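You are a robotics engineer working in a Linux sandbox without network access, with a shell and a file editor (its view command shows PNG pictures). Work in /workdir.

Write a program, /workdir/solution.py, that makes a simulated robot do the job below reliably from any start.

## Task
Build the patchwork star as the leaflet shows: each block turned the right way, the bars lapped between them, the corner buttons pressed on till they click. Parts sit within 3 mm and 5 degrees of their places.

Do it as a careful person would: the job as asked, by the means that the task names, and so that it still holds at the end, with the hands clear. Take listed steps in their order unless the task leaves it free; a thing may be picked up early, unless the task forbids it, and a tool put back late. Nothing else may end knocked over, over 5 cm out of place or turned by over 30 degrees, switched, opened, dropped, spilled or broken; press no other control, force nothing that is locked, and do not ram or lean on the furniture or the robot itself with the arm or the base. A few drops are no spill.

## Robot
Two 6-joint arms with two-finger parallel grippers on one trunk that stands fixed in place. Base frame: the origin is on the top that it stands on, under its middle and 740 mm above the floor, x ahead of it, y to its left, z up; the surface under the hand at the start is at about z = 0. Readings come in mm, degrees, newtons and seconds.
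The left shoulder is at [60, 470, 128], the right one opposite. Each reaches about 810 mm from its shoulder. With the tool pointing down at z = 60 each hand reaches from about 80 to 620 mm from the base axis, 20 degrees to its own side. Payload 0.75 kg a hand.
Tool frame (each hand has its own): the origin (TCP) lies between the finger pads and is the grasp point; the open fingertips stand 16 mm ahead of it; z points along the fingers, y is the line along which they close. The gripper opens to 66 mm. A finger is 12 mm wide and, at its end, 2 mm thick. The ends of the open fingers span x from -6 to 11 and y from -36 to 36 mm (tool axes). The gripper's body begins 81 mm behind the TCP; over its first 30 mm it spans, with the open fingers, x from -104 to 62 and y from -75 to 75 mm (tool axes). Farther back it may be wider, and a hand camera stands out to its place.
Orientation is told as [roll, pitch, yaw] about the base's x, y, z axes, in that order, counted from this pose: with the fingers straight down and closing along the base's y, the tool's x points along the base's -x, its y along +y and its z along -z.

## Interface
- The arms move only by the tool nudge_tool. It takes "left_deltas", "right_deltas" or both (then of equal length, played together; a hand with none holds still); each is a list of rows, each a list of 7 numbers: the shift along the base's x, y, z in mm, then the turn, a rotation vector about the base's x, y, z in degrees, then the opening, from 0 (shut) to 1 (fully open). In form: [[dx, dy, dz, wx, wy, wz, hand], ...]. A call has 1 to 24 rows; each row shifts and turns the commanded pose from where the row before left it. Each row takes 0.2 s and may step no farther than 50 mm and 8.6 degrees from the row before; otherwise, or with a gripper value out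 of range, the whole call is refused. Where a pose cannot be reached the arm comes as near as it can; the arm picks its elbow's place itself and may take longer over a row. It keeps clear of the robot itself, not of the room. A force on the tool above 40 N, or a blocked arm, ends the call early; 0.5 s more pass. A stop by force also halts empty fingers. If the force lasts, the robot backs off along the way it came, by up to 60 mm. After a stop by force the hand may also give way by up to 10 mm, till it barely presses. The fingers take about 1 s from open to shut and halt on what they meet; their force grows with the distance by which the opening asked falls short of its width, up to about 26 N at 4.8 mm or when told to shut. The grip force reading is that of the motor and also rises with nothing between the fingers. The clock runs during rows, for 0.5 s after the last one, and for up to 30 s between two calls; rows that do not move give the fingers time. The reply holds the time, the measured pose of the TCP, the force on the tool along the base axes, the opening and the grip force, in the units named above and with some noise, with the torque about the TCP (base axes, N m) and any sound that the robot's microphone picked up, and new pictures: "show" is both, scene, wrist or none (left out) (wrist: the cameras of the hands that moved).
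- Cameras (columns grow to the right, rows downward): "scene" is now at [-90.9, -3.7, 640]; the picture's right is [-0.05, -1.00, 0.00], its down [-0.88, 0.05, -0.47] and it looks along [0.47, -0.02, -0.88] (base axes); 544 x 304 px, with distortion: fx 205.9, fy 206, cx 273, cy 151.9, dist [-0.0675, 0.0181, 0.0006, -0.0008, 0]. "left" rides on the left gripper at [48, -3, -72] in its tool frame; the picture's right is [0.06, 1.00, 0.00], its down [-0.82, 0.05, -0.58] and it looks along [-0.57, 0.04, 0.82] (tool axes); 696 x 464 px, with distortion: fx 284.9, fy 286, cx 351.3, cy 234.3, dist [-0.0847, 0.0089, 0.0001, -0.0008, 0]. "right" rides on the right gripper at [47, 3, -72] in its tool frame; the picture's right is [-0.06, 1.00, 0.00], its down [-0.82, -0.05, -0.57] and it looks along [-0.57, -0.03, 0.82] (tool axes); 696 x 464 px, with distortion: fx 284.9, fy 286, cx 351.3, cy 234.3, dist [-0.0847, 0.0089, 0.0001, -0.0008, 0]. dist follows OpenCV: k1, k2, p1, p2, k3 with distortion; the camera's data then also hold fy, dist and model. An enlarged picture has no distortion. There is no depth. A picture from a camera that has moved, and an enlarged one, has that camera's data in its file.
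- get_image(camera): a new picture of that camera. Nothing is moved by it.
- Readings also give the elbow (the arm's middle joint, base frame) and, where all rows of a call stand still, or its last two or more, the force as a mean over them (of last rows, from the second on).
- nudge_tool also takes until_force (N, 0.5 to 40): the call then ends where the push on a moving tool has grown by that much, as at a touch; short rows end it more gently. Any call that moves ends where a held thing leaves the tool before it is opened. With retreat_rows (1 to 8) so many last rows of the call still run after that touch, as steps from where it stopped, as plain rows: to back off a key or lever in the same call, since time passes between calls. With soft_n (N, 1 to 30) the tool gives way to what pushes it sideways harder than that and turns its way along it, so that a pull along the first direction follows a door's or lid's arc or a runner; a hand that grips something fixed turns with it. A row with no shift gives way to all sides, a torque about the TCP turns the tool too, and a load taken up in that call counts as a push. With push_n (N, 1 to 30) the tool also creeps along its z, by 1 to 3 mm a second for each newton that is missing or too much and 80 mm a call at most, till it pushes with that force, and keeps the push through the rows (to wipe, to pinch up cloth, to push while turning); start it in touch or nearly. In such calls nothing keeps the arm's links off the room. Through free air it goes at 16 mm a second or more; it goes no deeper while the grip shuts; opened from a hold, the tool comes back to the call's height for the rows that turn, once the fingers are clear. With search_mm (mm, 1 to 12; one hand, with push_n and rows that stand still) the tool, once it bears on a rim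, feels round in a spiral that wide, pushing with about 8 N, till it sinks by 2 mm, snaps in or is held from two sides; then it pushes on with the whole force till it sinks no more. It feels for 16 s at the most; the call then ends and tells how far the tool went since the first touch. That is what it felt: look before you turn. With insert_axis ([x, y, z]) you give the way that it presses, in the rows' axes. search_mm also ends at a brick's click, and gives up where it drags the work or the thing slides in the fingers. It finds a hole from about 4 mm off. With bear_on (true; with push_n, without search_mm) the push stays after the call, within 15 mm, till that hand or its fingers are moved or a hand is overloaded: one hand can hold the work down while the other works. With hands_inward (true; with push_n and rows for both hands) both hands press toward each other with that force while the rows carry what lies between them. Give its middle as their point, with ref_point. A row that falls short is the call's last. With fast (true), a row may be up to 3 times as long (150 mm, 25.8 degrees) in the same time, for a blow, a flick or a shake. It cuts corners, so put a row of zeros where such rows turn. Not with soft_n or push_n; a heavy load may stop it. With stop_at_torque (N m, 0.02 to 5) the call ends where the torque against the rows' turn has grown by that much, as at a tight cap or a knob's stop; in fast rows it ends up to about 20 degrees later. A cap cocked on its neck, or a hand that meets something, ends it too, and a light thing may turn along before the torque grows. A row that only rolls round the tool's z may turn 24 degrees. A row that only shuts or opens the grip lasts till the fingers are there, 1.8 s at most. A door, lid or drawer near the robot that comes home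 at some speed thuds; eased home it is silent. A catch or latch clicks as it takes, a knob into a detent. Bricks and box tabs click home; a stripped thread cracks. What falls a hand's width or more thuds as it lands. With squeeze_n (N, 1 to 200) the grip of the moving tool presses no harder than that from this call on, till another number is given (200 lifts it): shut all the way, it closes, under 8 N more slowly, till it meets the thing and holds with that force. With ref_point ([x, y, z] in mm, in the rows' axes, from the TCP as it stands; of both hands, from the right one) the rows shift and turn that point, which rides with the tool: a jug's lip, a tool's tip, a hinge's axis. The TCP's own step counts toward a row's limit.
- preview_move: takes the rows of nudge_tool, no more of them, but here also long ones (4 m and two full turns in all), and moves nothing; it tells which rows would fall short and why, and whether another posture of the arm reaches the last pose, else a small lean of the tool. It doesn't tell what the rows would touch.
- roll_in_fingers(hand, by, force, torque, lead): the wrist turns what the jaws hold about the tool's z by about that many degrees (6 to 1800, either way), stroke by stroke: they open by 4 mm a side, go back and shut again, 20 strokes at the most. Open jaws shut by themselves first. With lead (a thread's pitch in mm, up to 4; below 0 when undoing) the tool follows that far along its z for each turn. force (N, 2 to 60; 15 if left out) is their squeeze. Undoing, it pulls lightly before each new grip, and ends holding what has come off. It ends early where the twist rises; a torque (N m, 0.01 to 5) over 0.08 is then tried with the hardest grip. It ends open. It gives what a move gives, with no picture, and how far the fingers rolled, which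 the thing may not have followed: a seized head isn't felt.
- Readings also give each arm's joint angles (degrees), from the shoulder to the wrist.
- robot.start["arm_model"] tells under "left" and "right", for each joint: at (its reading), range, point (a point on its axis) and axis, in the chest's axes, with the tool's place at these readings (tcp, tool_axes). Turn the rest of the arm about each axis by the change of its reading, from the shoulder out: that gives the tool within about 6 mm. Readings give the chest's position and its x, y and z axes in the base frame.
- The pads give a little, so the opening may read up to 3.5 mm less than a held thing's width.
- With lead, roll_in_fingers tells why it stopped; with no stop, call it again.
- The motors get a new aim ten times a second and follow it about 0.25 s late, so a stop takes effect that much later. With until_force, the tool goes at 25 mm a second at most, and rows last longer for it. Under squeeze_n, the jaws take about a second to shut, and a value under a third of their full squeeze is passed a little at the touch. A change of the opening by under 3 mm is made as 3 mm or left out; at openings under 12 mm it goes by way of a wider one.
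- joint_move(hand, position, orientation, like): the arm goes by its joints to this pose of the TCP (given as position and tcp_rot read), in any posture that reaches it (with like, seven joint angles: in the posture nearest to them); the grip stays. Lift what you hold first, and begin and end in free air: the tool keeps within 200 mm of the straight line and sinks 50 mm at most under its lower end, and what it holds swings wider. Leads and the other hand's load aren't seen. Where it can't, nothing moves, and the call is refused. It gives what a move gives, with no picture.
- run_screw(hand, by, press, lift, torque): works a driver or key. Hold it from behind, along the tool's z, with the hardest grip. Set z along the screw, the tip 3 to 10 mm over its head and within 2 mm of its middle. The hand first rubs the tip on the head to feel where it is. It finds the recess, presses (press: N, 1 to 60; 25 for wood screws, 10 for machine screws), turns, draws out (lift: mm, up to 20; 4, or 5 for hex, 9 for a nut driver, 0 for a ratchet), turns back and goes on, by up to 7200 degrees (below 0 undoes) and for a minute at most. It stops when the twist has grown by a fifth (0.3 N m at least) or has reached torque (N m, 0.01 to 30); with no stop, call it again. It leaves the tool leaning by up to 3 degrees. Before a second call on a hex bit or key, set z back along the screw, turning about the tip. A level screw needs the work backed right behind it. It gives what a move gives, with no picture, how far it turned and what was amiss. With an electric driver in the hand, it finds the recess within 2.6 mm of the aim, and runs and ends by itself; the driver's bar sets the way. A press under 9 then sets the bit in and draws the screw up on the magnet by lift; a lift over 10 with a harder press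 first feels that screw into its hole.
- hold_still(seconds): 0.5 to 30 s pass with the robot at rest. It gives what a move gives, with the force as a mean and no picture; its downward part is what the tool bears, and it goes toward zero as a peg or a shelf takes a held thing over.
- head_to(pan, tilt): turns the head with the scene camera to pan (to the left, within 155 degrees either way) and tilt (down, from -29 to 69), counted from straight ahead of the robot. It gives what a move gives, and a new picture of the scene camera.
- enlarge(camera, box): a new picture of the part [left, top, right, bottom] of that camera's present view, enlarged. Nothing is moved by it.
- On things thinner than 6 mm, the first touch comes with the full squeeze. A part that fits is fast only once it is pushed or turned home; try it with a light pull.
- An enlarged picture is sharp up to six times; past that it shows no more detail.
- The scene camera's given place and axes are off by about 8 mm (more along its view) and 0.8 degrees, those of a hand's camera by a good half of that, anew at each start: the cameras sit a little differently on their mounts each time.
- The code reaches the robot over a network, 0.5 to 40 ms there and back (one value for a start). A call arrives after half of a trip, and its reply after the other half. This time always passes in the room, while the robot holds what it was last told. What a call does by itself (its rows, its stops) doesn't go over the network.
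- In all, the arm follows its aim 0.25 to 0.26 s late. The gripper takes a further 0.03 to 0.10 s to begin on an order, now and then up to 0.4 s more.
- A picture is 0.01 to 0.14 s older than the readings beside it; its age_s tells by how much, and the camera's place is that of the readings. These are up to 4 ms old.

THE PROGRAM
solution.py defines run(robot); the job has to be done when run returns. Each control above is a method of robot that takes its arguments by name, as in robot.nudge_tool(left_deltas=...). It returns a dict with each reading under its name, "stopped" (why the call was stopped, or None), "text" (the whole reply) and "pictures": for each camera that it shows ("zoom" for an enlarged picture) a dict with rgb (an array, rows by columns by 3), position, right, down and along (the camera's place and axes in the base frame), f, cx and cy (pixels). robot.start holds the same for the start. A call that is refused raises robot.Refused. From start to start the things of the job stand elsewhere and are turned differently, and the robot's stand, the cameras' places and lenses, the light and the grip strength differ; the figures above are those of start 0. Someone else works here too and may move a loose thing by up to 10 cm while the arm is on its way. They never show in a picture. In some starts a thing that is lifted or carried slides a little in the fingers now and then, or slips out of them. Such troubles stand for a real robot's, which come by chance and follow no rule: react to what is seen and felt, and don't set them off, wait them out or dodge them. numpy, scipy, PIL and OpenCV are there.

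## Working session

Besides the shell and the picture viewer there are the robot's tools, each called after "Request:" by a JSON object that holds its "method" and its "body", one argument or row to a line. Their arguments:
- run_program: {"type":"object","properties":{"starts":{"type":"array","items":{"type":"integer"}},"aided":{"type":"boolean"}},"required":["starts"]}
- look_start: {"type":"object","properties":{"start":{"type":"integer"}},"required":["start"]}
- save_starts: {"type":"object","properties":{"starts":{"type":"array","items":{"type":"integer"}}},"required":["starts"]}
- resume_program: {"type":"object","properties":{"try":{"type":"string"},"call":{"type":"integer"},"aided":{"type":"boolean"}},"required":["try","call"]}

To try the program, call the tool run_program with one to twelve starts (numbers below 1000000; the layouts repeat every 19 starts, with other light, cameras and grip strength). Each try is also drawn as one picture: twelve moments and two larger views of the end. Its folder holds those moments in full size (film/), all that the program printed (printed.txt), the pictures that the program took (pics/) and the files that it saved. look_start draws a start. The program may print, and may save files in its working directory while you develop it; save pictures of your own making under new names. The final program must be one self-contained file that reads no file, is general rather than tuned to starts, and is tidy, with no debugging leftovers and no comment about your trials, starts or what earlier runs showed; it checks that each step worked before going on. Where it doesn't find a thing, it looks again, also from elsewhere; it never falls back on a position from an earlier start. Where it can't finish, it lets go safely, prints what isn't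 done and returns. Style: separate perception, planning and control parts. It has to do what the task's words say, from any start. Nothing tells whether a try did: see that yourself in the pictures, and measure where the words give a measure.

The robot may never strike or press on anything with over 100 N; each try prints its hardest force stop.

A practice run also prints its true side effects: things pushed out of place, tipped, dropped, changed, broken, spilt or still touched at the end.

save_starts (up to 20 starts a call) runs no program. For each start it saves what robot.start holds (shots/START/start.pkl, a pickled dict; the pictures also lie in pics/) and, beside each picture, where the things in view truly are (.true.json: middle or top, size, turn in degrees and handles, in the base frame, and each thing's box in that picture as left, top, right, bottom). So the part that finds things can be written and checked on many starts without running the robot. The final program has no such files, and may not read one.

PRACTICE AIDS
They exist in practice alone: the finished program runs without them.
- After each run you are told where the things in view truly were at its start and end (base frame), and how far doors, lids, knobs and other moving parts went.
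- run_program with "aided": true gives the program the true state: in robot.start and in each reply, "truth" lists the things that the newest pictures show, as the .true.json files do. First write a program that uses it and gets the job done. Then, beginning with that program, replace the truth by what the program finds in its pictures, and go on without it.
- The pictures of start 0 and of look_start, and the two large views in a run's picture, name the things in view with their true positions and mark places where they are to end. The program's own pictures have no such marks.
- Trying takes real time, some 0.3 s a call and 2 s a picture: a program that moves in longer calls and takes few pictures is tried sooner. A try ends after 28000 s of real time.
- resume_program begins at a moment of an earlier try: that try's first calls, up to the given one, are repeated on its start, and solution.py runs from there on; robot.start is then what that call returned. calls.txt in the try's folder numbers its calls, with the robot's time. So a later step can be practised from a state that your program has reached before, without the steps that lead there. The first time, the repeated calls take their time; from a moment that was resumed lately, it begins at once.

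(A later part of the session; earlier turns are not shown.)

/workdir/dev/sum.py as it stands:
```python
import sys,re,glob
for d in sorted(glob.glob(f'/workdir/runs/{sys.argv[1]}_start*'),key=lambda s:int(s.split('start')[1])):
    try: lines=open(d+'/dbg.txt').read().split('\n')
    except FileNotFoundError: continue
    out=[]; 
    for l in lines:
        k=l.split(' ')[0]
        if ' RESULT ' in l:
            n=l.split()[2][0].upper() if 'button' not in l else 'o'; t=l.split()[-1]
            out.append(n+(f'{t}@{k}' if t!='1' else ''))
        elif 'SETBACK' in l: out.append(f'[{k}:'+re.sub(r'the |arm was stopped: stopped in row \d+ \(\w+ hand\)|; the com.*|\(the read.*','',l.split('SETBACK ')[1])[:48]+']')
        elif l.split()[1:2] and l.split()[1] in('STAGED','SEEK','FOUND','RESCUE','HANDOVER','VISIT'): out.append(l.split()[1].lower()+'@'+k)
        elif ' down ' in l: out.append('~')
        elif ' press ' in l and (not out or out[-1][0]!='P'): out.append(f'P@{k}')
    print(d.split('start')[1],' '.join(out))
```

Request:
{"method": "run_program", "body": {
  "starts": [253,254,255,256,257,258,259,260,261,262,263,264],
  "aided": true
}}

```text
start 253: the program did not end by itself; ended at 1489 s after 916 calls; force stops 0; side effects: none; picture: runs/031_start253/film.png
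truly, at the start (base frame, mm): patchwork board middle [395.0, 106.0, 25.0], turned -82.0 degrees; patchwork block middle [200.0, 282.0, 9.0], turned -116.0 degrees; patchwork block middle [390.0, 396.0, 9.0], turned 7.0 degrees; patchwork block middle [487.0, 532.0, 9.0], turned -103.0 degrees; patchwork block middle [215.0, 480.0, 9.0], turned -12.0 degrees; patchwork block middle [498.0, 307.0, 9.0], turned 174.0 degrees; patchwork block middle [262.0, 388.0, 9.0], turned -110.0 degrees; patchwork block middle [354.0, 309.0, 9.0], turned 176.0 degrees; patchwork block middle [331.0, 521.0, 9.0], turned -103.0 degrees; patchwork block middle [468.0, 432.0, 9.0], turned 2.0 degrees; light bar middle [361.0, -66.0, 14.0], turned 5.0 degrees; light bar middle [326.0, -114.0, 14.0], turned -2.0 degrees; light bar middle [369.0, -159.0, 14.0], turned -1.0 degrees; dark bar middle [333.0, -207.0, 14.0], turned -5.0 degrees; dark bar middle [378.0, -259.0, 14.0], turned 0.0 degrees; dark bar middle [391.0, -325.0, 14.0], turned 3.0 degrees
truly, at the end (base frame, mm): patchwork board middle [394.0, 107.0, 25.0], turned -82.0 degrees; patchwork block middle [394.0, 107.0, 21.0], turned 98.0 degrees; patchwork block middle [384.0, 177.0, 21.0], turned 8.0 degrees; patchwork block middle [464.0, 117.0, 21.0], turned -82.0 degrees; patchwork block middle [404.0, 37.0, 21.0], turned -171.0 degrees; patchwork block middle [324.0, 97.0, 21.0], turned 98.0 degrees; patchwork block middle [475.0, 47.0, 21.0], turned 8.0 degrees; patchwork block middle [313.0, 167.0, 21.0], turned -172.0 degrees; patchwork block middle [334.0, 26.0, 21.0], turned -82.0 degrees; light bar middle [429.0, 112.0, 26.0], turned -82.0 degrees; light bar middle [359.0, 102.0, 26.0], turned -82.0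 degrees; light bar middle [288.0, 92.0, 26.0], turned 98.0 degrees; dark bar middle [410.0, 1.0, 26.0], turned -172.0 degrees; dark bar middle [388.0, 142.0, 26.0], turned 8.0 degrees; dark bar middle [378.0, 212.0, 26.0], turned -172.0 degrees; dark bar middle [399.0, 72.0, 26.0], turned -172.0 degrees
Setback: staged drop.
Setback: staged drop.
Setback: staged drop.
Setback: staged drop.

start 254: the program ran to its end; ended at 2337 s after 1286 calls; force stops 0; side effects: none; picture: runs/031_start254/film.png
truly, at the start (base frame, mm): patchwork board middle [401.0, 32.0, 25.0], turned -89.0 degrees; patchwork block middle [202.0, 152.0, 9.0], turned -101.0 degrees; patchwork block middle [369.0, 274.0, 9.0], turned 1.0 degrees; patchwork block middle [469.0, 426.0, 9.0], turned -100.0 degrees; patchwork block middle [256.0, 398.0, 9.0], turned -26.0 degrees; patchwork block middle [480.0, 212.0, 9.0], turned 178.0 degrees; patchwork block middle [196.0, 289.0, 9.0], turned -100.0 degrees; patchwork block middle [294.0, 221.0, 9.0], turned 169.0 degrees; patchwork block middle [336.0, 399.0, 9.0], turned -86.0 degrees; patchwork block middle [469.0, 295.0, 9.0], turned -2.0 degrees; light bar middle [348.0, -151.0, 14.0], turned 12.0 degrees; light bar middle [347.0, -217.0, 14.0], turned -4.0 degrees; light bar middle [382.0, -261.0, 14.0], turned 0.0 degrees; dark bar middle [343.0, -300.0, 14.0], turned -2.0 degrees; dark bar middle [413.0, -338.0, 14.0], turned -1.0 degrees; dark bar middle [280.0, -385.0, 14.0], turned -5.0 degrees
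truly, at the end (base frame, mm): patchwork board middle [401.0, 32.0, 25.0], turned -89.0 degrees; patchwork block middle [401.0, 32.0, 21.0], turned 1.0 degrees; patchwork block middle [329.0, 31.0, 21.0], turned 91.0 degrees; patchwork block middle [400.0, 103.0, 21.0], turned 1.0 degrees; patchwork block middle [401.0, -39.0, 21.0], turned -179.0 degrees; patchwork block middle [472.0, 32.0, 21.0], turned -89.0 degrees; patchwork block middle [473.0, -39.0, 21.0], turned 1.0 degrees; patchwork block middle [329.0, 102.0, 21.0], turned -179.0 degrees; patchwork block middle [471.0, 104.0, 21.0], turned 91.0 degrees; patchwork block middle [331.0, -40.0, 21.0], turned -89.0 degrees; light bar middle [365.0, 31.0, 26.0], turned -89.0 degrees; light bar middle [294.0, 30.0, 26.0], turned -89.0 degrees; light bar middle [436.0, 32.0, 26.0], turned 91.0 degrees; dark bar middle [399.0, 139.0, 26.0], turned -179.0 degrees; dark bar middle [400.0, 67.0, 26.0], turned -179.0 degrees; dark bar middle [401.0, -4.0, 26.0], turned -179.0 degrees
Setback: the teal block is not where it was.
Setback: staged drop.
Setback: staged drop.
Setback: staged drop.
Setback: staged drop.
Setback: the button can't be gripped.
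Setback: the button can't be gripped.
Setback: the button can't be gripped.
Setback: the button can't be gripped.
Setback: the button can't be gripped.
Setback: the button can't be gripped.
Setback: the button can't be gripped.
Setback: the button can't be gripped.
Setback: the button can't be gripped.
Setback: the button can't be gripped.
Setback: the button can't be gripped.
Setback: the button can't be gripped.
Not in place: button.
real time 3317

start 255: the program ran to its end; ended at 1444 s after 905 calls; force stops 0; side effects: none; picture: runs/031_start255/film.png
truly, at the start (base frame, mm): patchwork board middle [371.0, 122.0, 25.0], turned -96.0 degrees; patchwork block middle [273.0, 301.0, 9.0], turned -89.0 degrees; patchwork block middle [401.0, 393.0, 9.0], turned -6.0 degrees; patchwork block middle [485.0, 484.0, 9.0], turned -156.0 degrees; patchwork block middle [293.0, 487.0, 9.0], turned -7.0 degrees; patchwork block middle [469.0, 305.0, 9.0], turned -172.0 degrees; patchwork block middle [271.0, 403.0, 9.0], turned -87.0 degrees; patchwork block middle [382.0, 315.0, 9.0], turned -177.0 degrees; patchwork block middle [371.0, 528.0, 9.0], turned -98.0 degrees; patchwork block middle [485.0, 405.0, 9.0], turned 4.0 degrees; light bar middle [342.0, -71.0, 14.0], turned -4.0 degrees; light bar middle [373.0, -117.0, 14.0], turned -1.0 degrees; light bar middle [406.0, -167.0, 14.0], turned -2.0 degrees; dark bar middle [365.0, -213.0, 14.0], turned -2.0 degrees; dark bar middle [367.0, -253.0, 14.0], turned 2.0 degrees; dark bar middle [356.0, -318.0, 14.0], turned -3.0 degrees
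truly, at the end (base frame, mm): patchwork board middle [371.0, 123.0, 25.0], turned -97.0 degrees; patchwork block middle [371.0, 123.0, 21.0], turned 83.0 degrees; patchwork block middle [301.0, 132.0, 21.0], turned 83.0 degrees; patchwork block middle [379.0, 193.0, 21.0], turned -7.0 degrees; patchwork block middle [363.0, 53.0, 21.0], turned 173.0 degrees; patchwork block middle [442.0, 114.0, 21.0], turned -97.0 degrees; patchwork block middle [433.0, 44.0, 21.0], turned -7.0 degrees; patchwork block middle [450.0, 185.0, 21.0], turned 83.0 degrees; patchwork block middle [309.0, 202.0, 21.0], turned 173.0 degrees; patchwork block middle [292.0, 61.0, 21.0], turned -97.0 degrees; light bar middle [265.0, 136.0, 26.0], turned 83.0 degrees; light bar middle [336.0, 127.0, 26.0], turned 83.0 degrees; light bar middle [406.0, 119.0, 26.0], turned 83.0 degrees; dark bar middle [375.0, 158.0, 26.0], turned 173.0 degrees; dark bar middle [366.0, 88.0, 26.0], turned -7.0 degrees; dark bar middle [358.0, 17.0, 26.0], turned 173.0 degrees
Setback: the teal block is not where it was.
Setback: staged drop.
The star is finished.
real time 2288

start 256: the program ran to its end; ended at 2090 s after 1216 calls; force stops 0; side effects: none; picture: runs/031_start256/film.png
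truly, at the start (base frame, mm): patchwork board middle [393.0, 93.0, 25.0], turned -93.0 degrees; patchwork block middle [243.0, 291.0, 9.0], turned 163.0 degrees; patchwork block middle [383.0, 377.0, 9.0], turned 0.0 degrees; patchwork block middle [493.0, 504.0, 9.0], turned -100.0 degrees; patchwork block middle [301.0, 488.0, 9.0], turned 20.0 degrees; patchwork block middle [464.0, 273.0, 9.0], turned -168.0 degrees; patchwork block middle [196.0, 382.0, 9.0], turned -109.0 degrees; patchwork block middle [346.0, 270.0, 9.0], turned 165.0 degrees; patchwork block middle [402.0, 491.0, 9.0], turned -93.0 degrees; patchwork block middle [456.0, 393.0, 9.0], turned 5.0 degrees; light bar middle [376.0, -74.0, 14.0], turned 0.0 degrees; light bar middle [303.0, -119.0, 14.0], turned -2.0 degrees; light bar middle [388.0, -168.0, 14.0], turned 0.0 degrees; dark bar middle [400.0, -219.0, 14.0], turned -1.0 degrees; dark bar middle [368.0, -255.0, 14.0], turned -180.0 degrees; dark bar middle [417.0, -320.0, 14.0], turned -10.0 degrees
truly, at the end (base frame, mm): patchwork board middle [393.0, 93.0, 25.0], turned -93.0 degrees; patchwork block middle [393.0, 93.0, 21.0], turned -93.0 degrees; patchwork block middle [322.0, 97.0, 21.0], turned 87.0 degrees; patchwork block middle [397.0, 165.0, 21.0], turned -3.0 degrees; patchwork block middle [465.0, 90.0, 21.0], turned -93.0 degrees; patchwork block middle [390.0, 22.0, 21.0], turned 177.0 degrees; patchwork block middle [461.0, 19.0, 21.0], turned -3.0 degrees; patchwork block middle [326.0, 168.0, 21.0], turned 177.0 degrees; patchwork block middle [468.0, 161.0, 21.0], turned 87.0 degrees; patchwork block middle [319.0, 26.0, 21.0], turned -93.0 degrees; light bar middle [428.0, 92.0, 26.0], turned -93.0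 degrees; light bar middle [287.0, 98.0, 26.0], turned -93.0 degrees; light bar middle [358.0, 95.0, 26.0], turned 87.0 degrees; dark bar middle [391.0, 57.0, 26.0], turned 177.0 degrees; dark bar middle [395.0, 129.0, 26.0], turned -3.0 degrees; dark bar middle [398.0, 200.0, 26.0], turned 177.0 degrees
Setback: the left arm was stopped: stopped in row 1 (left hand): the held thing left the tool; the commanded pose is now the measured one.
Setback: the right arm was stopped: stopped in row 7 (right hand): the held thing left the tool; the commanded pose is now the measured one.
Setback: staged drop.
Setback: staged drop.
Setback: staged drop.
The star is finished.
real time 3022

start 257: the program ran to its end; ended at 1987 s after 1154 calls; force stops 0; side effects: none; picture: runs/031_start257/film.png
truly, at the start (base frame, mm): patchwork board middle [364.0, 28.0, 25.0], turned 90.0 degrees; patchwork block middle [313.0, 199.0, 9.0], turned -83.0 degrees; patchwork block middle [403.0, 279.0, 9.0], turned 6.0 degrees; patchwork block middle [517.0, 426.0, 9.0], turned -106.0 degrees; patchwork block middle [159.0, 314.0, 9.0], turned 40.0 degrees; patchwork block middle [510.0, 205.0, 9.0], turned 176.0 degrees; patchwork block middle [270.0, 334.0, 9.0], turned -71.0 degrees; patchwork block middle [390.0, 205.0, 9.0], turned 178.0 degrees; patchwork block middle [358.0, 415.0, 9.0], turned -83.0 degrees; patchwork block middle [488.0, 337.0, 9.0], turned -19.0 degrees; light bar middle [308.0, -138.0, 14.0], turned 3.0 degrees; light bar middle [403.0, -221.0, 14.0], turned -4.0 degrees; light bar middle [356.0, -269.0, 14.0], turned -2.0 degrees; dark bar middle [376.0, -314.0, 14.0], turned 1.0 degrees; dark bar middle [380.0, -354.0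, 14.0], turned 0.0 degrees; dark bar middle [321.0, -422.0, 14.0], turned 18.0 degrees
truly, at the end (base frame, mm): patchwork board middle [364.0, 27.0, 25.0], turned 90.0 degrees; patchwork block middle [364.0, 27.0, 21.0], turned 0.0 degrees; patchwork block middle [294.0, 27.0, 21.0], turned 90.0 degrees; patchwork block middle [364.0, 99.0, 21.0], turned 0.0 degrees; patchwork block middle [435.0, 28.0, 21.0], turned -90.0 degrees; patchwork block middle [365.0, -44.0, 21.0], turned -180.0 degrees; patchwork block middle [293.0, 98.0, 21.0], turned -180.0 degrees; patchwork block middle [436.0, -43.0, 21.0], turned 0.0 degrees; patchwork block middle [435.0, 99.0, 21.0], turned 90.0 degrees; patchwork block middle [294.0, -44.0, 21.0], turned -90.0 degrees; light bar middle [400.0, 28.0, 26.0], turned -90.0 degrees; light bar middle [471.0, 28.0, 26.0], turned 90.0 degrees; light bar middle [329.0, 27.0, 26.0], turned -90.0 degrees; dark bar middle [364.0, 63.0, 26.0], turned -180.0 degrees; dark bar middle [364.0, 134.0, 26.0], turned -180.0 degrees; dark bar middle [364.0, -8.0, 26.0], turned -180.0 degrees
Setback: staged drop.
Setback: staged drop.
Setback: staged drop.
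Setback: staged drop.
The star is finished.
real time 2985

start 258: the program did not end by itself; ended at 1153 s after 755 calls; force stops 0; side effects: none; picture: runs/031_start258/film.png
truly, at the start (base frame, mm): patchwork board middle [396.0, 9.0, 25.0], turned -96.0 degrees; patchwork block middle [280.0, 217.0, 9.0], turned -101.0 degrees; patchwork block middle [397.0, 282.0, 9.0], turned -2.0 degrees; patchwork block middle [497.0, 413.0, 9.0], turned -86.0 degrees; patchwork block middle [278.0, 407.0, 9.0], turned -167.0 degrees; patchwork block middle [495.0, 209.0, 9.0], turned -168.0 degrees; patchwork block middle [193.0, 234.0, 9.0], turned -86.0 degrees; patchwork block middle [403.0, 210.0, 9.0], turned -179.0 degrees; patchwork block middle [387.0, 407.0, 9.0], turned -55.0 degrees; patchwork block middle [473.0, 323.0, 9.0], turned -13.0 degrees; light bar middle [376.0, -172.0, 14.0], turned 3.0 degrees; light bar middle [380.0, -216.0, 14.0], turned 0.0 degrees; light bar middle [358.0, -271.0, 14.0], turned -2.0 degrees; dark bar middle [397.0, -316.0, 14.0], turned -3.0 degrees; dark bar middle [380.0, -354.0, 14.0], turned 0.0 degrees; dark bar middle [355.0, -394.0, 14.0], turned 1.0 degrees
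truly, at the end (base frame, mm): patchwork board middle [396.0, 9.0, 25.0], turned -96.0 degrees; patchwork block middle [396.0, 8.0, 21.0], turned -6.0 degrees; patchwork block middle [389.0, -62.0, 21.0], turned 174.0 degrees; patchwork block middle [467.0, 1.0, 21.0], turned -96.0 degrees; patchwork block middle [404.0, 80.0, 21.0], turned -6.0 degrees; patchwork block middle [325.0, 16.0, 21.0], turned 84.0 degrees; patchwork block middle [333.0, 87.0, 21.0], turned 174.0 degrees; patchwork block middle [459.0, -70.0, 21.0], turned -6.0 degrees; patchwork block middle [318.0, -55.0, 21.0], turned -96.0 degrees; patchwork block middle [474.0, 72.0, 21.0], turned 84.0 degrees; light bar middle [431.0, 5.0, 26.0], turned -96.0 degrees; light bar middle [290.0, 20.0, 26.0], turned 84.0 degrees; light bar middle [360.0, 13.0, 26.0], turned -96.0 degrees; dark bar middle [399.0, 44.0, 26.0], turned 174.0 degrees; dark bar middle [407.0, 115.0, 26.0], turned 174.0 degrees; dark bar middle [392.0, -27.0, 26.0], turned 174.0 degrees
Setback: the teal block is not where it was.
Setback: staged drop.

start 259: the program ran to its end; ended at 1848 s after 1112 calls; force stops 0; side effects: none; picture: runs/031_start259/film.png
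truly, at the start (base frame, mm): patchwork board middle [353.0, -39.0, 25.0], turned -96.0 degrees; patchwork block middle [178.0, 156.0, 9.0], turned -97.0 degrees; patchwork block middle [324.0, 259.0, 9.0], turned -5.0 degrees; patchwork block middle [431.0, 359.0, 9.0], turned 64.0 degrees; patchwork block middle [114.0, 325.0, 9.0], turned 38.0 degrees; patchwork block middle [445.0, 165.0, 9.0], turned -178.0 degrees; patchwork block middle [206.0, 275.0, 9.0], turned -91.0 degrees; patchwork block middle [272.0, 140.0, 9.0], turned -179.0 degrees; patchwork block middle [279.0, 379.0, 9.0], turned -78.0 degrees; patchwork block middle [428.0, 264.0, 9.0], turned -2.0 degrees; light bar middle [383.0, -219.0, 14.0], turned -6.0 degrees; light bar middle [364.0, -278.0, 14.0], turned -1.0 degrees; light bar middle [330.0, -312.0, 14.0], turned 0.0 degrees; dark bar middle [279.0, -367.0, 14.0], turned 0.0 degrees; dark bar middle [330.0, -404.0, 14.0], turned 0.0 degrees; dark bar middle [330.0, -450.0, 14.0], turned 0.0 degrees
truly, at the end (base frame, mm): patchwork board middle [353.0, -39.0, 25.0], turned -96.0 degrees; patchwork block middle [353.0, -39.0, 21.0], turned -6.0 degrees; patchwork block middle [282.0, -32.0, 21.0], turned 84.0 degrees; patchwork block middle [360.0, 32.0, 21.0], turned -6.0 degrees; patchwork block middle [423.0, -47.0, 21.0], turned -96.0 degrees; patchwork block middle [345.0, -110.0, 21.0], turned 174.0 degrees; patchwork block middle [290.0, 39.0, 21.0], turned 174.0 degrees; patchwork block middle [275.0, -102.0, 21.0], turned -96.0 degrees; patchwork block middle [431.0, 24.0, 21.0], turned 84.0 degrees; patchwork block middle [416.0, -117.0, 21.0], turned -6.0 degrees; light bar middle [246.0, -28.0, 26.0], turned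 84.0 degrees; light bar middle [388.0, -43.0, 26.0], turned -96.0 degrees; light bar middle [317.0, -36.0, 26.0], turned 84.0 degrees; dark bar middle [363.0, 67.0, 26.0], turned 174.0 degrees; dark bar middle [356.0, -4.0, 26.0], turned 174.0 degrees; dark bar middle [349.0, -75.0, 26.0], turned 174.0 degrees
Setback: the left arm was stopped: stopped in row 16 (left hand): the held thing left the tool; the commanded pose is now the measured one.
Setback: staged drop.
Setback: the left arm was stopped: stopped in row 5 (left hand): the held thing left the tool; the commanded pose is now the measured one.
Setback: staged drop.
Setback: staged drop.
Setback: staged drop.
The star is finished.
real time 2811

start 260: the program ran to its end; ended at 1693 s after 1009 calls; force stops 0; side effects: none; picture: runs/031_start260/film.png
truly, at the start (base frame, mm): patchwork board middle [406.0, 19.0, 25.0], turned -83.0 degrees; patchwork block middle [218.0, 199.0, 9.0], turned -75.0 degrees; patchwork block middle [381.0, 289.0, 9.0], turned -6.0 degrees; patchwork block middle [510.0, 369.0, 9.0], turned -97.0 degrees; patchwork block middle [194.0, 353.0, 9.0], turned -6.0 degrees; patchwork block middle [516.0, 215.0, 9.0], turned -170.0 degrees; patchwork block middle [279.0, 317.0, 9.0], turned -105.0 degrees; patchwork block middle [336.0, 201.0, 9.0], turned -179.0 degrees; patchwork block middle [400.0, 406.0, 9.0], turned -100.0 degrees; patchwork block middle [489.0, 294.0, 9.0], turned -4.0 degrees; light bar middle [299.0, -159.0, 14.0], turned -2.0 degrees; light bar middle [400.0, -215.0, 14.0], turned -6.0 degrees; light bar middle [381.0, -268.0, 14.0], turned -3.0 degrees; dark bar middle [383.0, -310.0, 14.0], turned -2.0 degrees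; dark bar middle [342.0, -358.0, 14.0], turned -5.0 degrees; dark bar middle [338.0, -426.0, 14.0], turned 0.0 degrees
truly, at the end (base frame, mm): patchwork board middle [406.0, 18.0, 25.0], turned -83.0 degrees; patchwork block middle [406.0, 18.0, 21.0], turned 7.0 degrees; patchwork block middle [397.0, 89.0, 21.0], turned 7.0 degrees; patchwork block middle [415.0, -53.0, 21.0], turned -173.0 degrees; patchwork block middle [335.0, 9.0, 21.0], turned 97.0 degrees; patchwork block middle [477.0, 27.0, 21.0], turned -83.0 degrees; patchwork block middle [327.0, 80.0, 21.0], turned -173.0 degrees; patchwork block middle [485.0, -44.0, 21.0], turned 7.0 degrees; patchwork block middle [344.0, -61.0, 21.0], turned -83.0 degrees; patchwork block middle [467.0, 97.0, 21.0], turned 97.0 degrees; light bar middle [300.0, 5.0, 26.0], turned -83.0 degrees; light bar middle [370.0, 14.0, 26.0], turned -83.0 degrees; light bar middle [441.0, 22.0, 26.0], turned 97.0 degrees; dark bar middle [402.0, 53.0, 26.0], turned -173.0 degrees; dark bar middle [410.0, -17.0, 26.0], turned -173.0 degrees; dark bar middle [393.0, 124.0, 26.0], turned -173.0 degrees
Setback: staged drop.
Setback: the button is not where it was.
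Setback: staged drop.
Setback: staged drop.
The star is finished.
real time 2524

start 261: the program ran to its end; ended at 1936 s after 1052 calls; force stops 0; side effects: none; picture: runs/031_start261/film.png
truly, at the start (base frame, mm): patchwork board middle [389.0, 17.0, 25.0], turned -171.0 degrees; patchwork block middle [291.0, 213.0, 9.0], turned -85.0 degrees; patchwork block middle [385.0, 281.0, 9.0], turned 2.0 degrees; patchwork block middle [509.0, 389.0, 9.0], turned -93.0 degrees; patchwork block middle [209.0, 375.0, 9.0], turned -15.0 degrees; patchwork block middle [461.0, 206.0, 9.0], turned -170.0 degrees; patchwork block middle [185.0, 277.0, 9.0], turned -80.0 degrees; patchwork block middle [385.0, 200.0, 9.0], turned -176.0 degrees; patchwork block middle [380.0, 398.0, 9.0], turned -106.0 degrees; patchwork block middle [490.0, 307.0, 9.0], turned -9.0 degrees; light bar middle [395.0, -173.0, 14.0], turned 2.0 degrees; light bar middle [379.0, -213.0, 14.0], turned 2.0 degrees; light bar middle [371.0, -262.0, 14.0], turned -6.0 degrees; dark bar middle [381.0, -313.0, 14.0], turned -2.0 degrees; dark bar middle [380.0, -354.0, 14.0], turned 0.0 degrees; dark bar middle [351.0, -409.0, 14.0], turned 176.0 degrees
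truly, at the end (base frame, mm): patchwork board middle [389.0, 17.0, 25.0], turned -171.0 degrees; patchwork block middle [388.0, 17.0, 21.0], turned 10.0 degrees; patchwork block middle [377.0, 87.0, 21.0], turned 10.0 degrees; patchwork block middle [400.0, -54.0, 21.0], turned -171.0 degrees; patchwork block middle [318.0, 5.0, 21.0], turned 99.0 degrees; patchwork block middle [458.0, 28.0, 21.0], turned -81.0 degrees; patchwork block middle [307.0, 75.0, 21.0], turned -171.0 degrees; patchwork block middle [330.0, -65.0, 21.0], turned -81.0 degrees; patchwork block middle [447.0, 98.0, 21.0], turned 99.0 degrees; patchwork block middle [470.0, -42.0, 21.0], turned 9.0 degrees; light bar middle [383.0, 52.0, 26.0], turned 9.0 degrees; light bar middle [371.0, 122.0, 26.0], turned 9.0 degrees; light bar middle [394.0, -18.0, 26.0], turned -171.0 degrees; dark bar middle [494.0, 34.0, 26.0], turned 99.0 degrees; dark bar middle [423.0, 22.0, 26.0], turned -81.0 degrees; dark bar middle [283.0, -1.0, 26.0], turned 99.0 degrees
Setback: staged drop.
Setback: staged drop.
Setback: staged drop.
Setback: staged drop.
Setback: the button can't be gripped.
Setback: the button can't be gripped.
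Setback: the button can't be gripped.
Setback: the button can't be gripped.
Setback: the button can't be gripped.
Setback: the button can't be gripped.
Not in place: button.
real time 2776

start 262: the program did not end by itself; ended at 1060 s after 709 calls; force stops 0; side effects: none; picture: runs/031_start262/film.png
truly, at the start (base frame, mm): patchwork board middle [344.0, 51.0, 25.0], turned -80.0 degrees; patchwork block middle [241.0, 262.0, 9.0], turned -83.0 degrees; patchwork block middle [334.0, 356.0, 9.0], turned 6.0 degrees; patchwork block middle [414.0, 473.0, 9.0], turned -86.0 degrees; patchwork block middle [140.0, 347.0, 9.0], turned -136.0 degrees; patchwork block middle [442.0, 257.0, 9.0], turned 173.0 degrees; patchwork block middle [251.0, 375.0, 9.0], turned -82.0 degrees; patchwork block middle [335.0, 269.0, 9.0], turned -167.0 degrees; patchwork block middle [262.0, 454.0, 9.0], turned -74.0 degrees; patchwork block middle [447.0, 371.0, 9.0], turned 0.0 degrees; light bar middle [339.0, -123.0, 14.0], turned 2.0 degrees; light bar middle [348.0, -172.0, 14.0], turned 1.0 degrees; light bar middle [310.0, -224.0, 14.0], turned 1.0 degrees; dark bar middle [300.0, -263.0, 14.0], turned -2.0 degrees; dark bar middle [330.0, -304.0, 14.0], turned 0.0 degrees; dark bar middle [260.0, -351.0, 14.0], turned 0.0 degrees
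truly, at the end (base frame, mm): patchwork board middle [344.0, 52.0, 25.0], turned -80.0 degrees; patchwork block middle [344.0, 52.0, 21.0], turned -170.0 degrees; patchwork block middle [332.0, 122.0, 21.0], turned 10.0 degrees; patchwork block middle [274.0, 40.0, 21.0], turned 100.0 degrees; patchwork block middle [356.0, -18.0, 21.0], turned -170.0 degrees; patchwork block middle [414.0, 64.0, 21.0], turned -80.0 degrees; patchwork block middle [427.0, -6.0, 21.0], turned 10.0 degrees; patchwork block middle [262.0, 110.0, 21.0], turned -170.0 degrees; patchwork block middle [286.0, -30.0, 21.0], turned -80.0 degrees; patchwork block middle [402.0, 134.0, 21.0], turned 100.0 degrees; light bar middle [309.0, 46.0, 26.0], turned 100.0 degrees; light bar middle [239.0, 33.0, 26.0], turned 100.0 degrees; light bar middle [379.0, 58.0, 26.0], turned 100.0 degrees; dark bar middle [326.0, 157.0, 26.0], turned -170.0 degrees; dark bar middle [338.0, 87.0, 26.0], turned 10.0 degrees; dark bar middle [363.0, -53.0, 26.0], turned -170.0 degrees
Setback: the yellow block is not where it was.
Setback: staged drop.

start 263: the program ran to its end; ended at 2113 s after 1220 calls; force stops 0; side effects: none; picture: runs/031_start263/film.png
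truly, at the start (base frame, mm): patchwork board middle [378.0, -103.0, 25.0], turned -95.0 degrees; patchwork block middle [258.0, 107.0, 9.0], turned -131.0 degrees; patchwork block middle [397.0, 186.0, 9.0], turned -8.0 degrees; patchwork block middle [475.0, 315.0, 9.0], turned -80.0 degrees; patchwork block middle [213.0, 245.0, 9.0], turned 18.0 degrees; patchwork block middle [489.0, 106.0, 9.0], turned -176.0 degrees; patchwork block middle [306.0, 242.0, 9.0], turned -77.0 degrees; patchwork block middle [414.0, 99.0, 9.0], turned 173.0 degrees; patchwork block middle [389.0, 328.0, 9.0], turned -87.0 degrees; patchwork block middle [494.0, 226.0, 9.0], turned -6.0 degrees; light bar middle [311.0, -275.0, 14.0], turned 5.0 degrees; light bar middle [380.0, -316.0, 14.0], turned 0.0 degrees; light bar middle [292.0, -367.0, 14.0], turned 2.0 degrees; dark bar middle [383.0, -410.0, 14.0], turned -4.0 degrees; dark bar middle [406.0, -467.0, 14.0], turned -4.0 degrees; dark bar middle [437.0, -532.0, 14.0], turned 3.0 degrees
truly, at the end (base frame, mm): patchwork board middle [378.0, -104.0, 25.0], turned -95.0 degrees; patchwork block middle [378.0, -104.0, 21.0], turned 175.0 degrees; patchwork block middle [384.0, -33.0, 21.0], turned -5.0 degrees; patchwork block middle [307.0, -98.0, 21.0], turned 85.0 degrees; patchwork block middle [372.0, -174.0, 21.0], turned 175.0 degrees; patchwork block middle [449.0, -110.0, 21.0], turned -95.0 degrees; patchwork block middle [313.0, -27.0, 21.0], turned 175.0 degrees; patchwork block middle [443.0, -180.0, 21.0], turned -5.0 degrees; patchwork block middle [302.0, -169.0, 21.0], turned -95.0 degrees; patchwork block middle [455.0, -39.0, 21.0], turned 85.0 degrees; light bar middle [343.0, -101.0, 26.0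], turned 85.0 degrees; light bar middle [272.0, -95.0, 26.0], turned 85.0 degrees; light bar middle [413.0, -107.0, 26.0], turned -95.0 degrees; dark bar middle [369.0, -210.0, 26.0], turned -5.0 degrees; dark bar middle [375.0, -139.0, 26.0], turned 175.0 degrees; dark bar middle [381.0, -69.0, 26.0], turned 175.0 degrees
Setback: staged drop.
Setback: staged drop.
Setback: staged drop.
Setback: staged drop.
The star is finished.
real time 3132

start 264: the program ran to its end; ended at 1966 s after 1012 calls; force stops 0; side effects: none; picture: runs/031_start264/film.png
truly, at the start (base frame, mm): patchwork board middle [401.0, 45.0, 25.0], turned -91.0 degrees; patchwork block middle [216.0, 241.0, 9.0], turned -100.0 degrees; patchwork block middle [401.0, 351.0, 9.0], turned 7.0 degrees; patchwork block middle [498.0, 463.0, 9.0], turned 76.0 degrees; patchwork block middle [281.0, 438.0, 9.0], turned -35.0 degrees; patchwork block middle [482.0, 220.0, 9.0], turned -166.0 degrees; patchwork block middle [204.0, 343.0, 9.0], turned -119.0 degrees; patchwork block middle [361.0, 270.0, 9.0], turned -162.0 degrees; patchwork block middle [365.0, 469.0, 9.0], turned -93.0 degrees; patchwork block middle [500.0, 348.0, 9.0], turned -4.0 degrees; light bar middle [343.0, -119.0, 14.0], turned -1.0 degrees; light bar middle [367.0, -168.0, 14.0], turned -4.0 degrees; light bar middle [376.0, -213.0, 14.0], turned 1.0 degrees; dark bar middle [397.0, -264.0, 14.0], turned 1.0 degrees; dark bar middle [358.0, -308.0, 14.0], turned 2.0 degrees; dark bar middle [386.0, -353.0, 14.0], turned 2.0 degrees
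truly, at the end (base frame, mm): patchwork board middle [401.0, 45.0, 25.0], turned -91.0 degrees; patchwork block middle [401.0, 45.0, 21.0], turned 89.0 degrees; patchwork block middle [330.0, 46.0, 21.0], turned 89.0 degrees; patchwork block middle [402.0, 116.0, 21.0], turned -1.0 degrees; patchwork block middle [399.0, -26.0, 21.0], turned 179.0 degrees; patchwork block middle [472.0, 44.0, 21.0], turned -91.0 degrees; patchwork block middle [473.0, 115.0, 21.0], turned 89.0 degrees; patchwork block middle [331.0, 117.0, 21.0], turned 179.0 degrees; patchwork block middle [329.0, -25.0, 21.0], turned -91.0 degrees; patchwork block middle [471.0, -27.0, 21.0], turned -1.0 degrees; light bar middle [365.0, 45.0, 26.0], turned 89.0 degrees; light bar middle [294.0, 47.0, 26.0], turned 89.0 degrees; light bar middle [436.0, 44.0, 26.0], turned -91.0 degrees; dark bar middle [401.0, 80.0, 26.0], turned 179.0 degrees; dark bar middle [402.0, 151.0, 26.0], turned -1.0 degrees; dark bar middle [399.0, -61.0, 26.0], turned 179.0 degrees
Setback: the right arm was stopped: stopped in row 8 (right hand): the held thing left the tool; the commanded pose is now the measured one.
Setback: staged drop.
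Setback: the button can't be gripped.
Setback: the button can't be gripped.
Setback: the button can't be gripped.
Setback: the button can't be gripped.
Setback: the button can't be gripped.
Setback: the button can't be gripped.
Setback: the button can't be gripped.
Setback: the button can't be gripped.
Setback: the button can't be gripped.
Setback: the button can't be gripped.
Setback: the button can't be gripped.
Setback: the button can't be gripped.
Not in place: button, button, button.
real time 2893
```

```bash
cd /workdir; python3 dev/sum.py 031; for k in 253 258 262; do echo == $k; ls runs/031_start$k; tail -5 runs/031_start$k/printed.txt; tail -15 runs/031_start$k/dbg.txt; tail -5 runs/031_start$k/calls.txt; done
```

```text
253 T R R T Y T R R T ~ L ~ L ~ L D ~ D ~ D ~ D staged@660 [662:staged drop] seek@681 found@685 o staged@722 [724:staged drop] seek@743 found@749 rescue@749 ~ o staged@818 [820:staged drop] seek@839 found@844 o staged@890 [892:staged drop] seek@911
254 T R R [127:teal block is not where it was] seek@146 found@152 T Y T R ~ R ~ T L L ~ L D D ~ D ~ D staged@677 [679:staged drop] seek@698 found@702 rescue@702 ~ staged@745 [747:staged drop] seek@766 found@770 o o staged@836 [838:staged drop] seek@857 found@861 rescue@861 ~ seek@902 found@906 rescue@906 ~ o staged@979 [981:staged drop] seek@1001 found@1006 [1006:button can't be gripped] seek@1026 found@1031 [1031:button can't be gripped] seek@1051 found@1056 [1056:button can't be gripped] seek@1075 found@1080 [1080:button can't be gripped] seek@1100 found@1105 [1105:button can't be gripped] seek@1125 found@1130 [1130:button can't be gripped] seek@1150 found@1156 [1156:button can't be gripped] seek@1176 found@1181 [1181:button can't be gripped] seek@1201 found@1206 [1206:button can't be gripped] seek@1225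 found@1230 [1230:button can't be gripped] seek@1250 found@1255 [1255:button can't be gripped] seek@1275 found@1281 [1281:button can't be gripped]
255 T R R Y T T R R [267:teal block is not where it was] seek@286 found@291 ~ T L ~ L ~ L D3@522 ~ D ~ D ~ D o o o staged@790 [792:staged drop] seek@811 found@815 rescue@815 ~ o3@892
256 T [95:left : held thing left tool] seek@114 found@119 visit@119 P@129 R Y T T R R ~ T ~ L ~ L ~ L D [530:right : held thing left tool] seek@549 found@555 rescue@555 handover@563 ~ D ~ D ~ D staged@754 [756:staged drop] seek@775 found@780 rescue@780 ~ seek@822 found@827 rescue@827 ~ staged@869 [871:staged drop] seek@890 found@895 rescue@895 ~ seek@939 found@943 rescue@943 ~ o staged@1012 [1014:staged drop] seek@1033 found@1039 rescue@1039 ~ seek@1081 found@1087 rescue@1087 ~ o o o
257 T R R T Y T R R ~ T L L ~ L D D ~ D ~ D staged@601 [603:staged drop] seek@622 found@626 rescue@626 ~ seek@672 found@678 rescue@678 ~ o staged@745 [747:staged drop] seek@766 seek@772 found@777 rescue@777 ~ staged@820 [822:staged drop] seek@842 found@848 rescue@848 ~ seek@890 found@894 rescue@894 ~ staged@939 [941:staged drop] seek@960 found@966 rescue@966 ~ seek@1008 found@1014 rescue@1014 ~ o o o
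258 [61:teal block is not where it was] seek@80 found@87 T R R Y T T ~ R ~ T R L L L D D ~ D ~ D o o staged@683 [685:staged drop] seek@704 found@709 rescue@709 ~ seek@751
259 T T R R [177:left : held thing left tool] seek@196 found@200 T Y ~ R ~ T ~ R L L L D D D3@613 ~ D staged@683 [685:staged drop] seek@704 found@708 rescue@708 ~ seek@749 found@753 rescue@753 ~ seek@794 found@800 rescue@800 [815:left : held thing left tool] seek@834 found@838 rescue@838 ~ staged@877 [879:staged drop] seek@898 found@904 staged@913 [915:staged drop] seek@934 found@939 staged@950 [952:staged drop] seek@971 found@976 o o o ~ o
260 T R R T Y T ~ R R ~ T L L ~ L D D ~ D ~ D o staged@652 [654:staged drop] seek@673 found@678 rescue@678 ~ [710:button is not where it was] seek@729 found@734 rescue@734 ~ seek@777 found@782 rescue@782 ~ staged@826 [828:staged drop] seek@847 found@851 staged@863 [865:staged drop] seek@884 found@890 rescue@890 ~ o o o
261 T R T R Y T R ~ R ~ T L ~ L ~ L D D ~ D ~ D o o o staged@690 [692:staged drop] seek@711 found@716 rescue@716 ~ staged@758 [760:staged drop] seek@779 seek@784 found@791 rescue@791 ~ staged@832 [834:staged drop] seek@854 found@860 rescue@860 ~ staged@900 [902:staged drop] seek@921 found@925 [925:button can't be gripped] seek@944 found@949 [949:button can't be gripped] seek@969 found@974 [974:button can't be gripped] seek@994 found@999 [999:button can't be gripped] seek@1019 found@1023 [1023:button can't be gripped] seek@1042 found@1047 [1047:button can't be gripped]
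262 T R T R [153:yellow block is not where it was] seek@172 found@178 Y R T T ~ R L L ~ L D D ~ D ~ D o o staged@688 [690:staged drop]
263 Y T R ~ T ~ R ~ R ~ T ~ R ~ T L L L D D D D o staged@676 [678:staged drop] seek@697 found@702 rescue@702 ~ seek@743 found@747 rescue@747 ~ o staged@817 [819:staged drop] seek@839 found@844 rescue@844 ~ seek@884 found@889 rescue@889 ~ o staged@958 [960:staged drop] seek@980 found@986 rescue@986 ~ seek@1028 found@1034 rescue@1034 ~ staged@1076 [1078:staged drop] seek@1097 found@1101 rescue@1101 ~ seek@1141 found@1147 rescue@1147 ~ o
264 T R R T Y T R R ~ T [286:right : held thing left tool] seek@305 found@311 rescue@311 ~ seek@353 found@359 rescue@359 handover@367 ~ L L L D D ~ D ~ D o staged@695 [697:staged drop] seek@716 seek@722 seek@729 found@734 [734:button can't be gripped] seek@754 found@758 [758:button can't be gripped] seek@778 found@783 [783:button can't be gripped] seek@802 seek@808 found@814 [814:button can't be gripped] seek@833 found@838 [838:button can't be gripped] seek@857 found@862 [862:button can't be gripped] seek@881 found@886 [886:button can't be gripped] seek@905 found@911 [911:button can't be gripped] seek@930 found@935 [935:button can't be gripped] seek@954 found@959 [959:button can't be gripped] seek@978 found@983 [983:button can't be gripped] seek@1002 found@1008 [1008:button can't be gripped]
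== 253
calls.txt
dbg.txt
film
film.png
pics
printed.txt
solution.py
Setback: staged drop.
Setback: staged drop.
Setback: staged drop.
Setback: staged drop.
873 sink [ 0.13 -0.59  1.04 -0.15] [-3.1  5.   7.2]
874 bear [ 0.21 -0.84  0.84 -0.14] [-3.2  6.2  9.7] 
875 bear [ 0.2  -0.04 -0.1   0.1 ] [-3.   6.  12.4] CLICK
875 RESULT button [ 106.5 -106.5] tries 1
879   board 0.94 516 [-0.24  0.07  0.97  0.23  0.58 -0.31]
879 CHECK 0.9 [ 0.52  0.24  0.51 -0.24  0.93  0.  ]
879 MOVE left button [195.58 -60.55] [106.5 106.5] lean 24 reach 641
883 hover 0.75 1.0 [-0.62  1.84 -0.83 -0.    0.02  0.  ]
885 hover 0.91 1.0 [-0.11 -0.1   1.44  0.   -0.   -0.  ]
886 at part [-0.07  0.47 -0.04 -0.28 -0.15  0.25] [-1.1 -0.1  0.9]
887 gripped 22.8 [-1.9  1.4  3.1]
889   held 0.92 [-0.42  0.51  1.65  0.01 -0.    0.  ]
890 STAGED button [232.26  62.15 101.69] 0.37 36
892 SETBACK staged drop
911 SEEK button [239.59 151.5 ] 50.0
912 1476.4 s nudge_tool
913 1477.3 s nudge_tool
914 1483.7 s nudge_tool
915 1487.7 s nudge_tool
916 1488.6 s nudge_tool
== 258
calls.txt
dbg.txt
film
film.png
pics
printed.txt
solution.py
Setback: the teal block is not where it was.
Setback: staged drop.
709    try [247.77 -85.57   5.95] 175 80 q 0.94 [0.86, 1.0, 1.0] [90, 66, 93] like 1.0 ev 3.18 sunk False
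709    try [247.76 -85.56   5.97] 175 -146 q 0.94 [0.83, 1.0, 1.0] [90, 66, 93] like 1.0 ev 3.11 sunk False
709    try [518.5   87.02  42.56] 165 -8 q 0.71 [0.0, 0.0, 0.72] [0, 0, 72] like 0.25 ev 0.32 sunk False
709 FOUND True [247.77 -85.57   7.82] 175
709 SURVEY 2 2
709 RESCUE right button [247.77 -85.57   7.82] cost 28.06 room 14.0 pad [ 0.  -0.   3.5] dir [0.64 0.   0.77]
712 hover 0.99 0.96 [ 0.3  -0.29  4.12  0.01 -0.12  0.02]
714 hover 0.92 0.96 [-0.49  0.14 -2.04  0.2  -0.18 -0.  ]
716 at part [-0.64 -0.07 -0.66  0.2   0.11 -0.22] [-1.1  2.1  2.6]
717 gripped 22.7 [-0.7  1.9  0.5]
719   held 0.81 [ 0.37 -0.27  0.73  0.   -0.   -0.01]
724 PUT 108 (array([134.93,  55.03,  12.  ]), 90, np.float64(10.246626570223619))
726   held 0.88 [ 0.09 -0.08  0.71  0.01 -0.   -0.  ]
728 down [-1.68 -2.66  0.82  0.02 -0.31 -0.62] [0.4 1.2 2.1]
751 SEEK button [133.84  63.19] 50.0
751 1135.0 s enlarge
752 1146.1 s nudge_tool
753 1146.8 s nudge_tool
754 1152.0 s nudge_tool
755 1152.7 s nudge_tool
== 262
calls.txt
dbg.txt
film
film.png
pics
printed.txt
solution.py
Setback: the yellow block is not where it was.
Setback: staged drop.
671 tap [ 0.26  0.01  4.07 -0.03] [ 0.4 -0.5  1. ]
672 sink [-0.18 -0.57  1.39  0.02] [-1.3  1.6  6.3]
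673 sink [-0.41 -0.55  1.28  0.  ] [-3.1  2.5  8.9]
674 bear [-0.11 -0.3   0.38  0.01] [-3.2  4.7 14.4] CLICK
674 RESULT button [-106.5  106.5] tries 1
678   board 0.77 423 [-0.36  0.56  0.87  0.14 -0.64  0.02]
678 CHECK 0.84 [-0.19 -0.31 -0.38  0.37 -1.17  0.  ]
678 MOVE right button [151.07 -39.37] [ 106.5 -106.5] lean 12 reach 447
681 hover 0.89 0.96 [ 0.4  -1.41 -2.45  0.03  0.03  0.  ]
683 hover 0.82 0.96 [-0.11 -0.2   1.32 -0.   -0.   -0.  ]
684 at part [-0.29 -0.    0.13  0.06 -0.1  -0.12] [ 0.2 -0.3  0.6]
685 gripped 22.7 [0.7 1.2 7.1]
687   held 0.8 [ 0.52 -0.02  0.63 -0.01 -0.02 -0.01]
688 STAGED button [165.65 -74.16 102.26] 0.28 35
690 SETBACK staged drop
705 1059.5 s head_to
706 1059.5 s enlarge
707 1059.6 s enlarge
708 1059.6 s enlarge
709 1059.7 s enlarge
```

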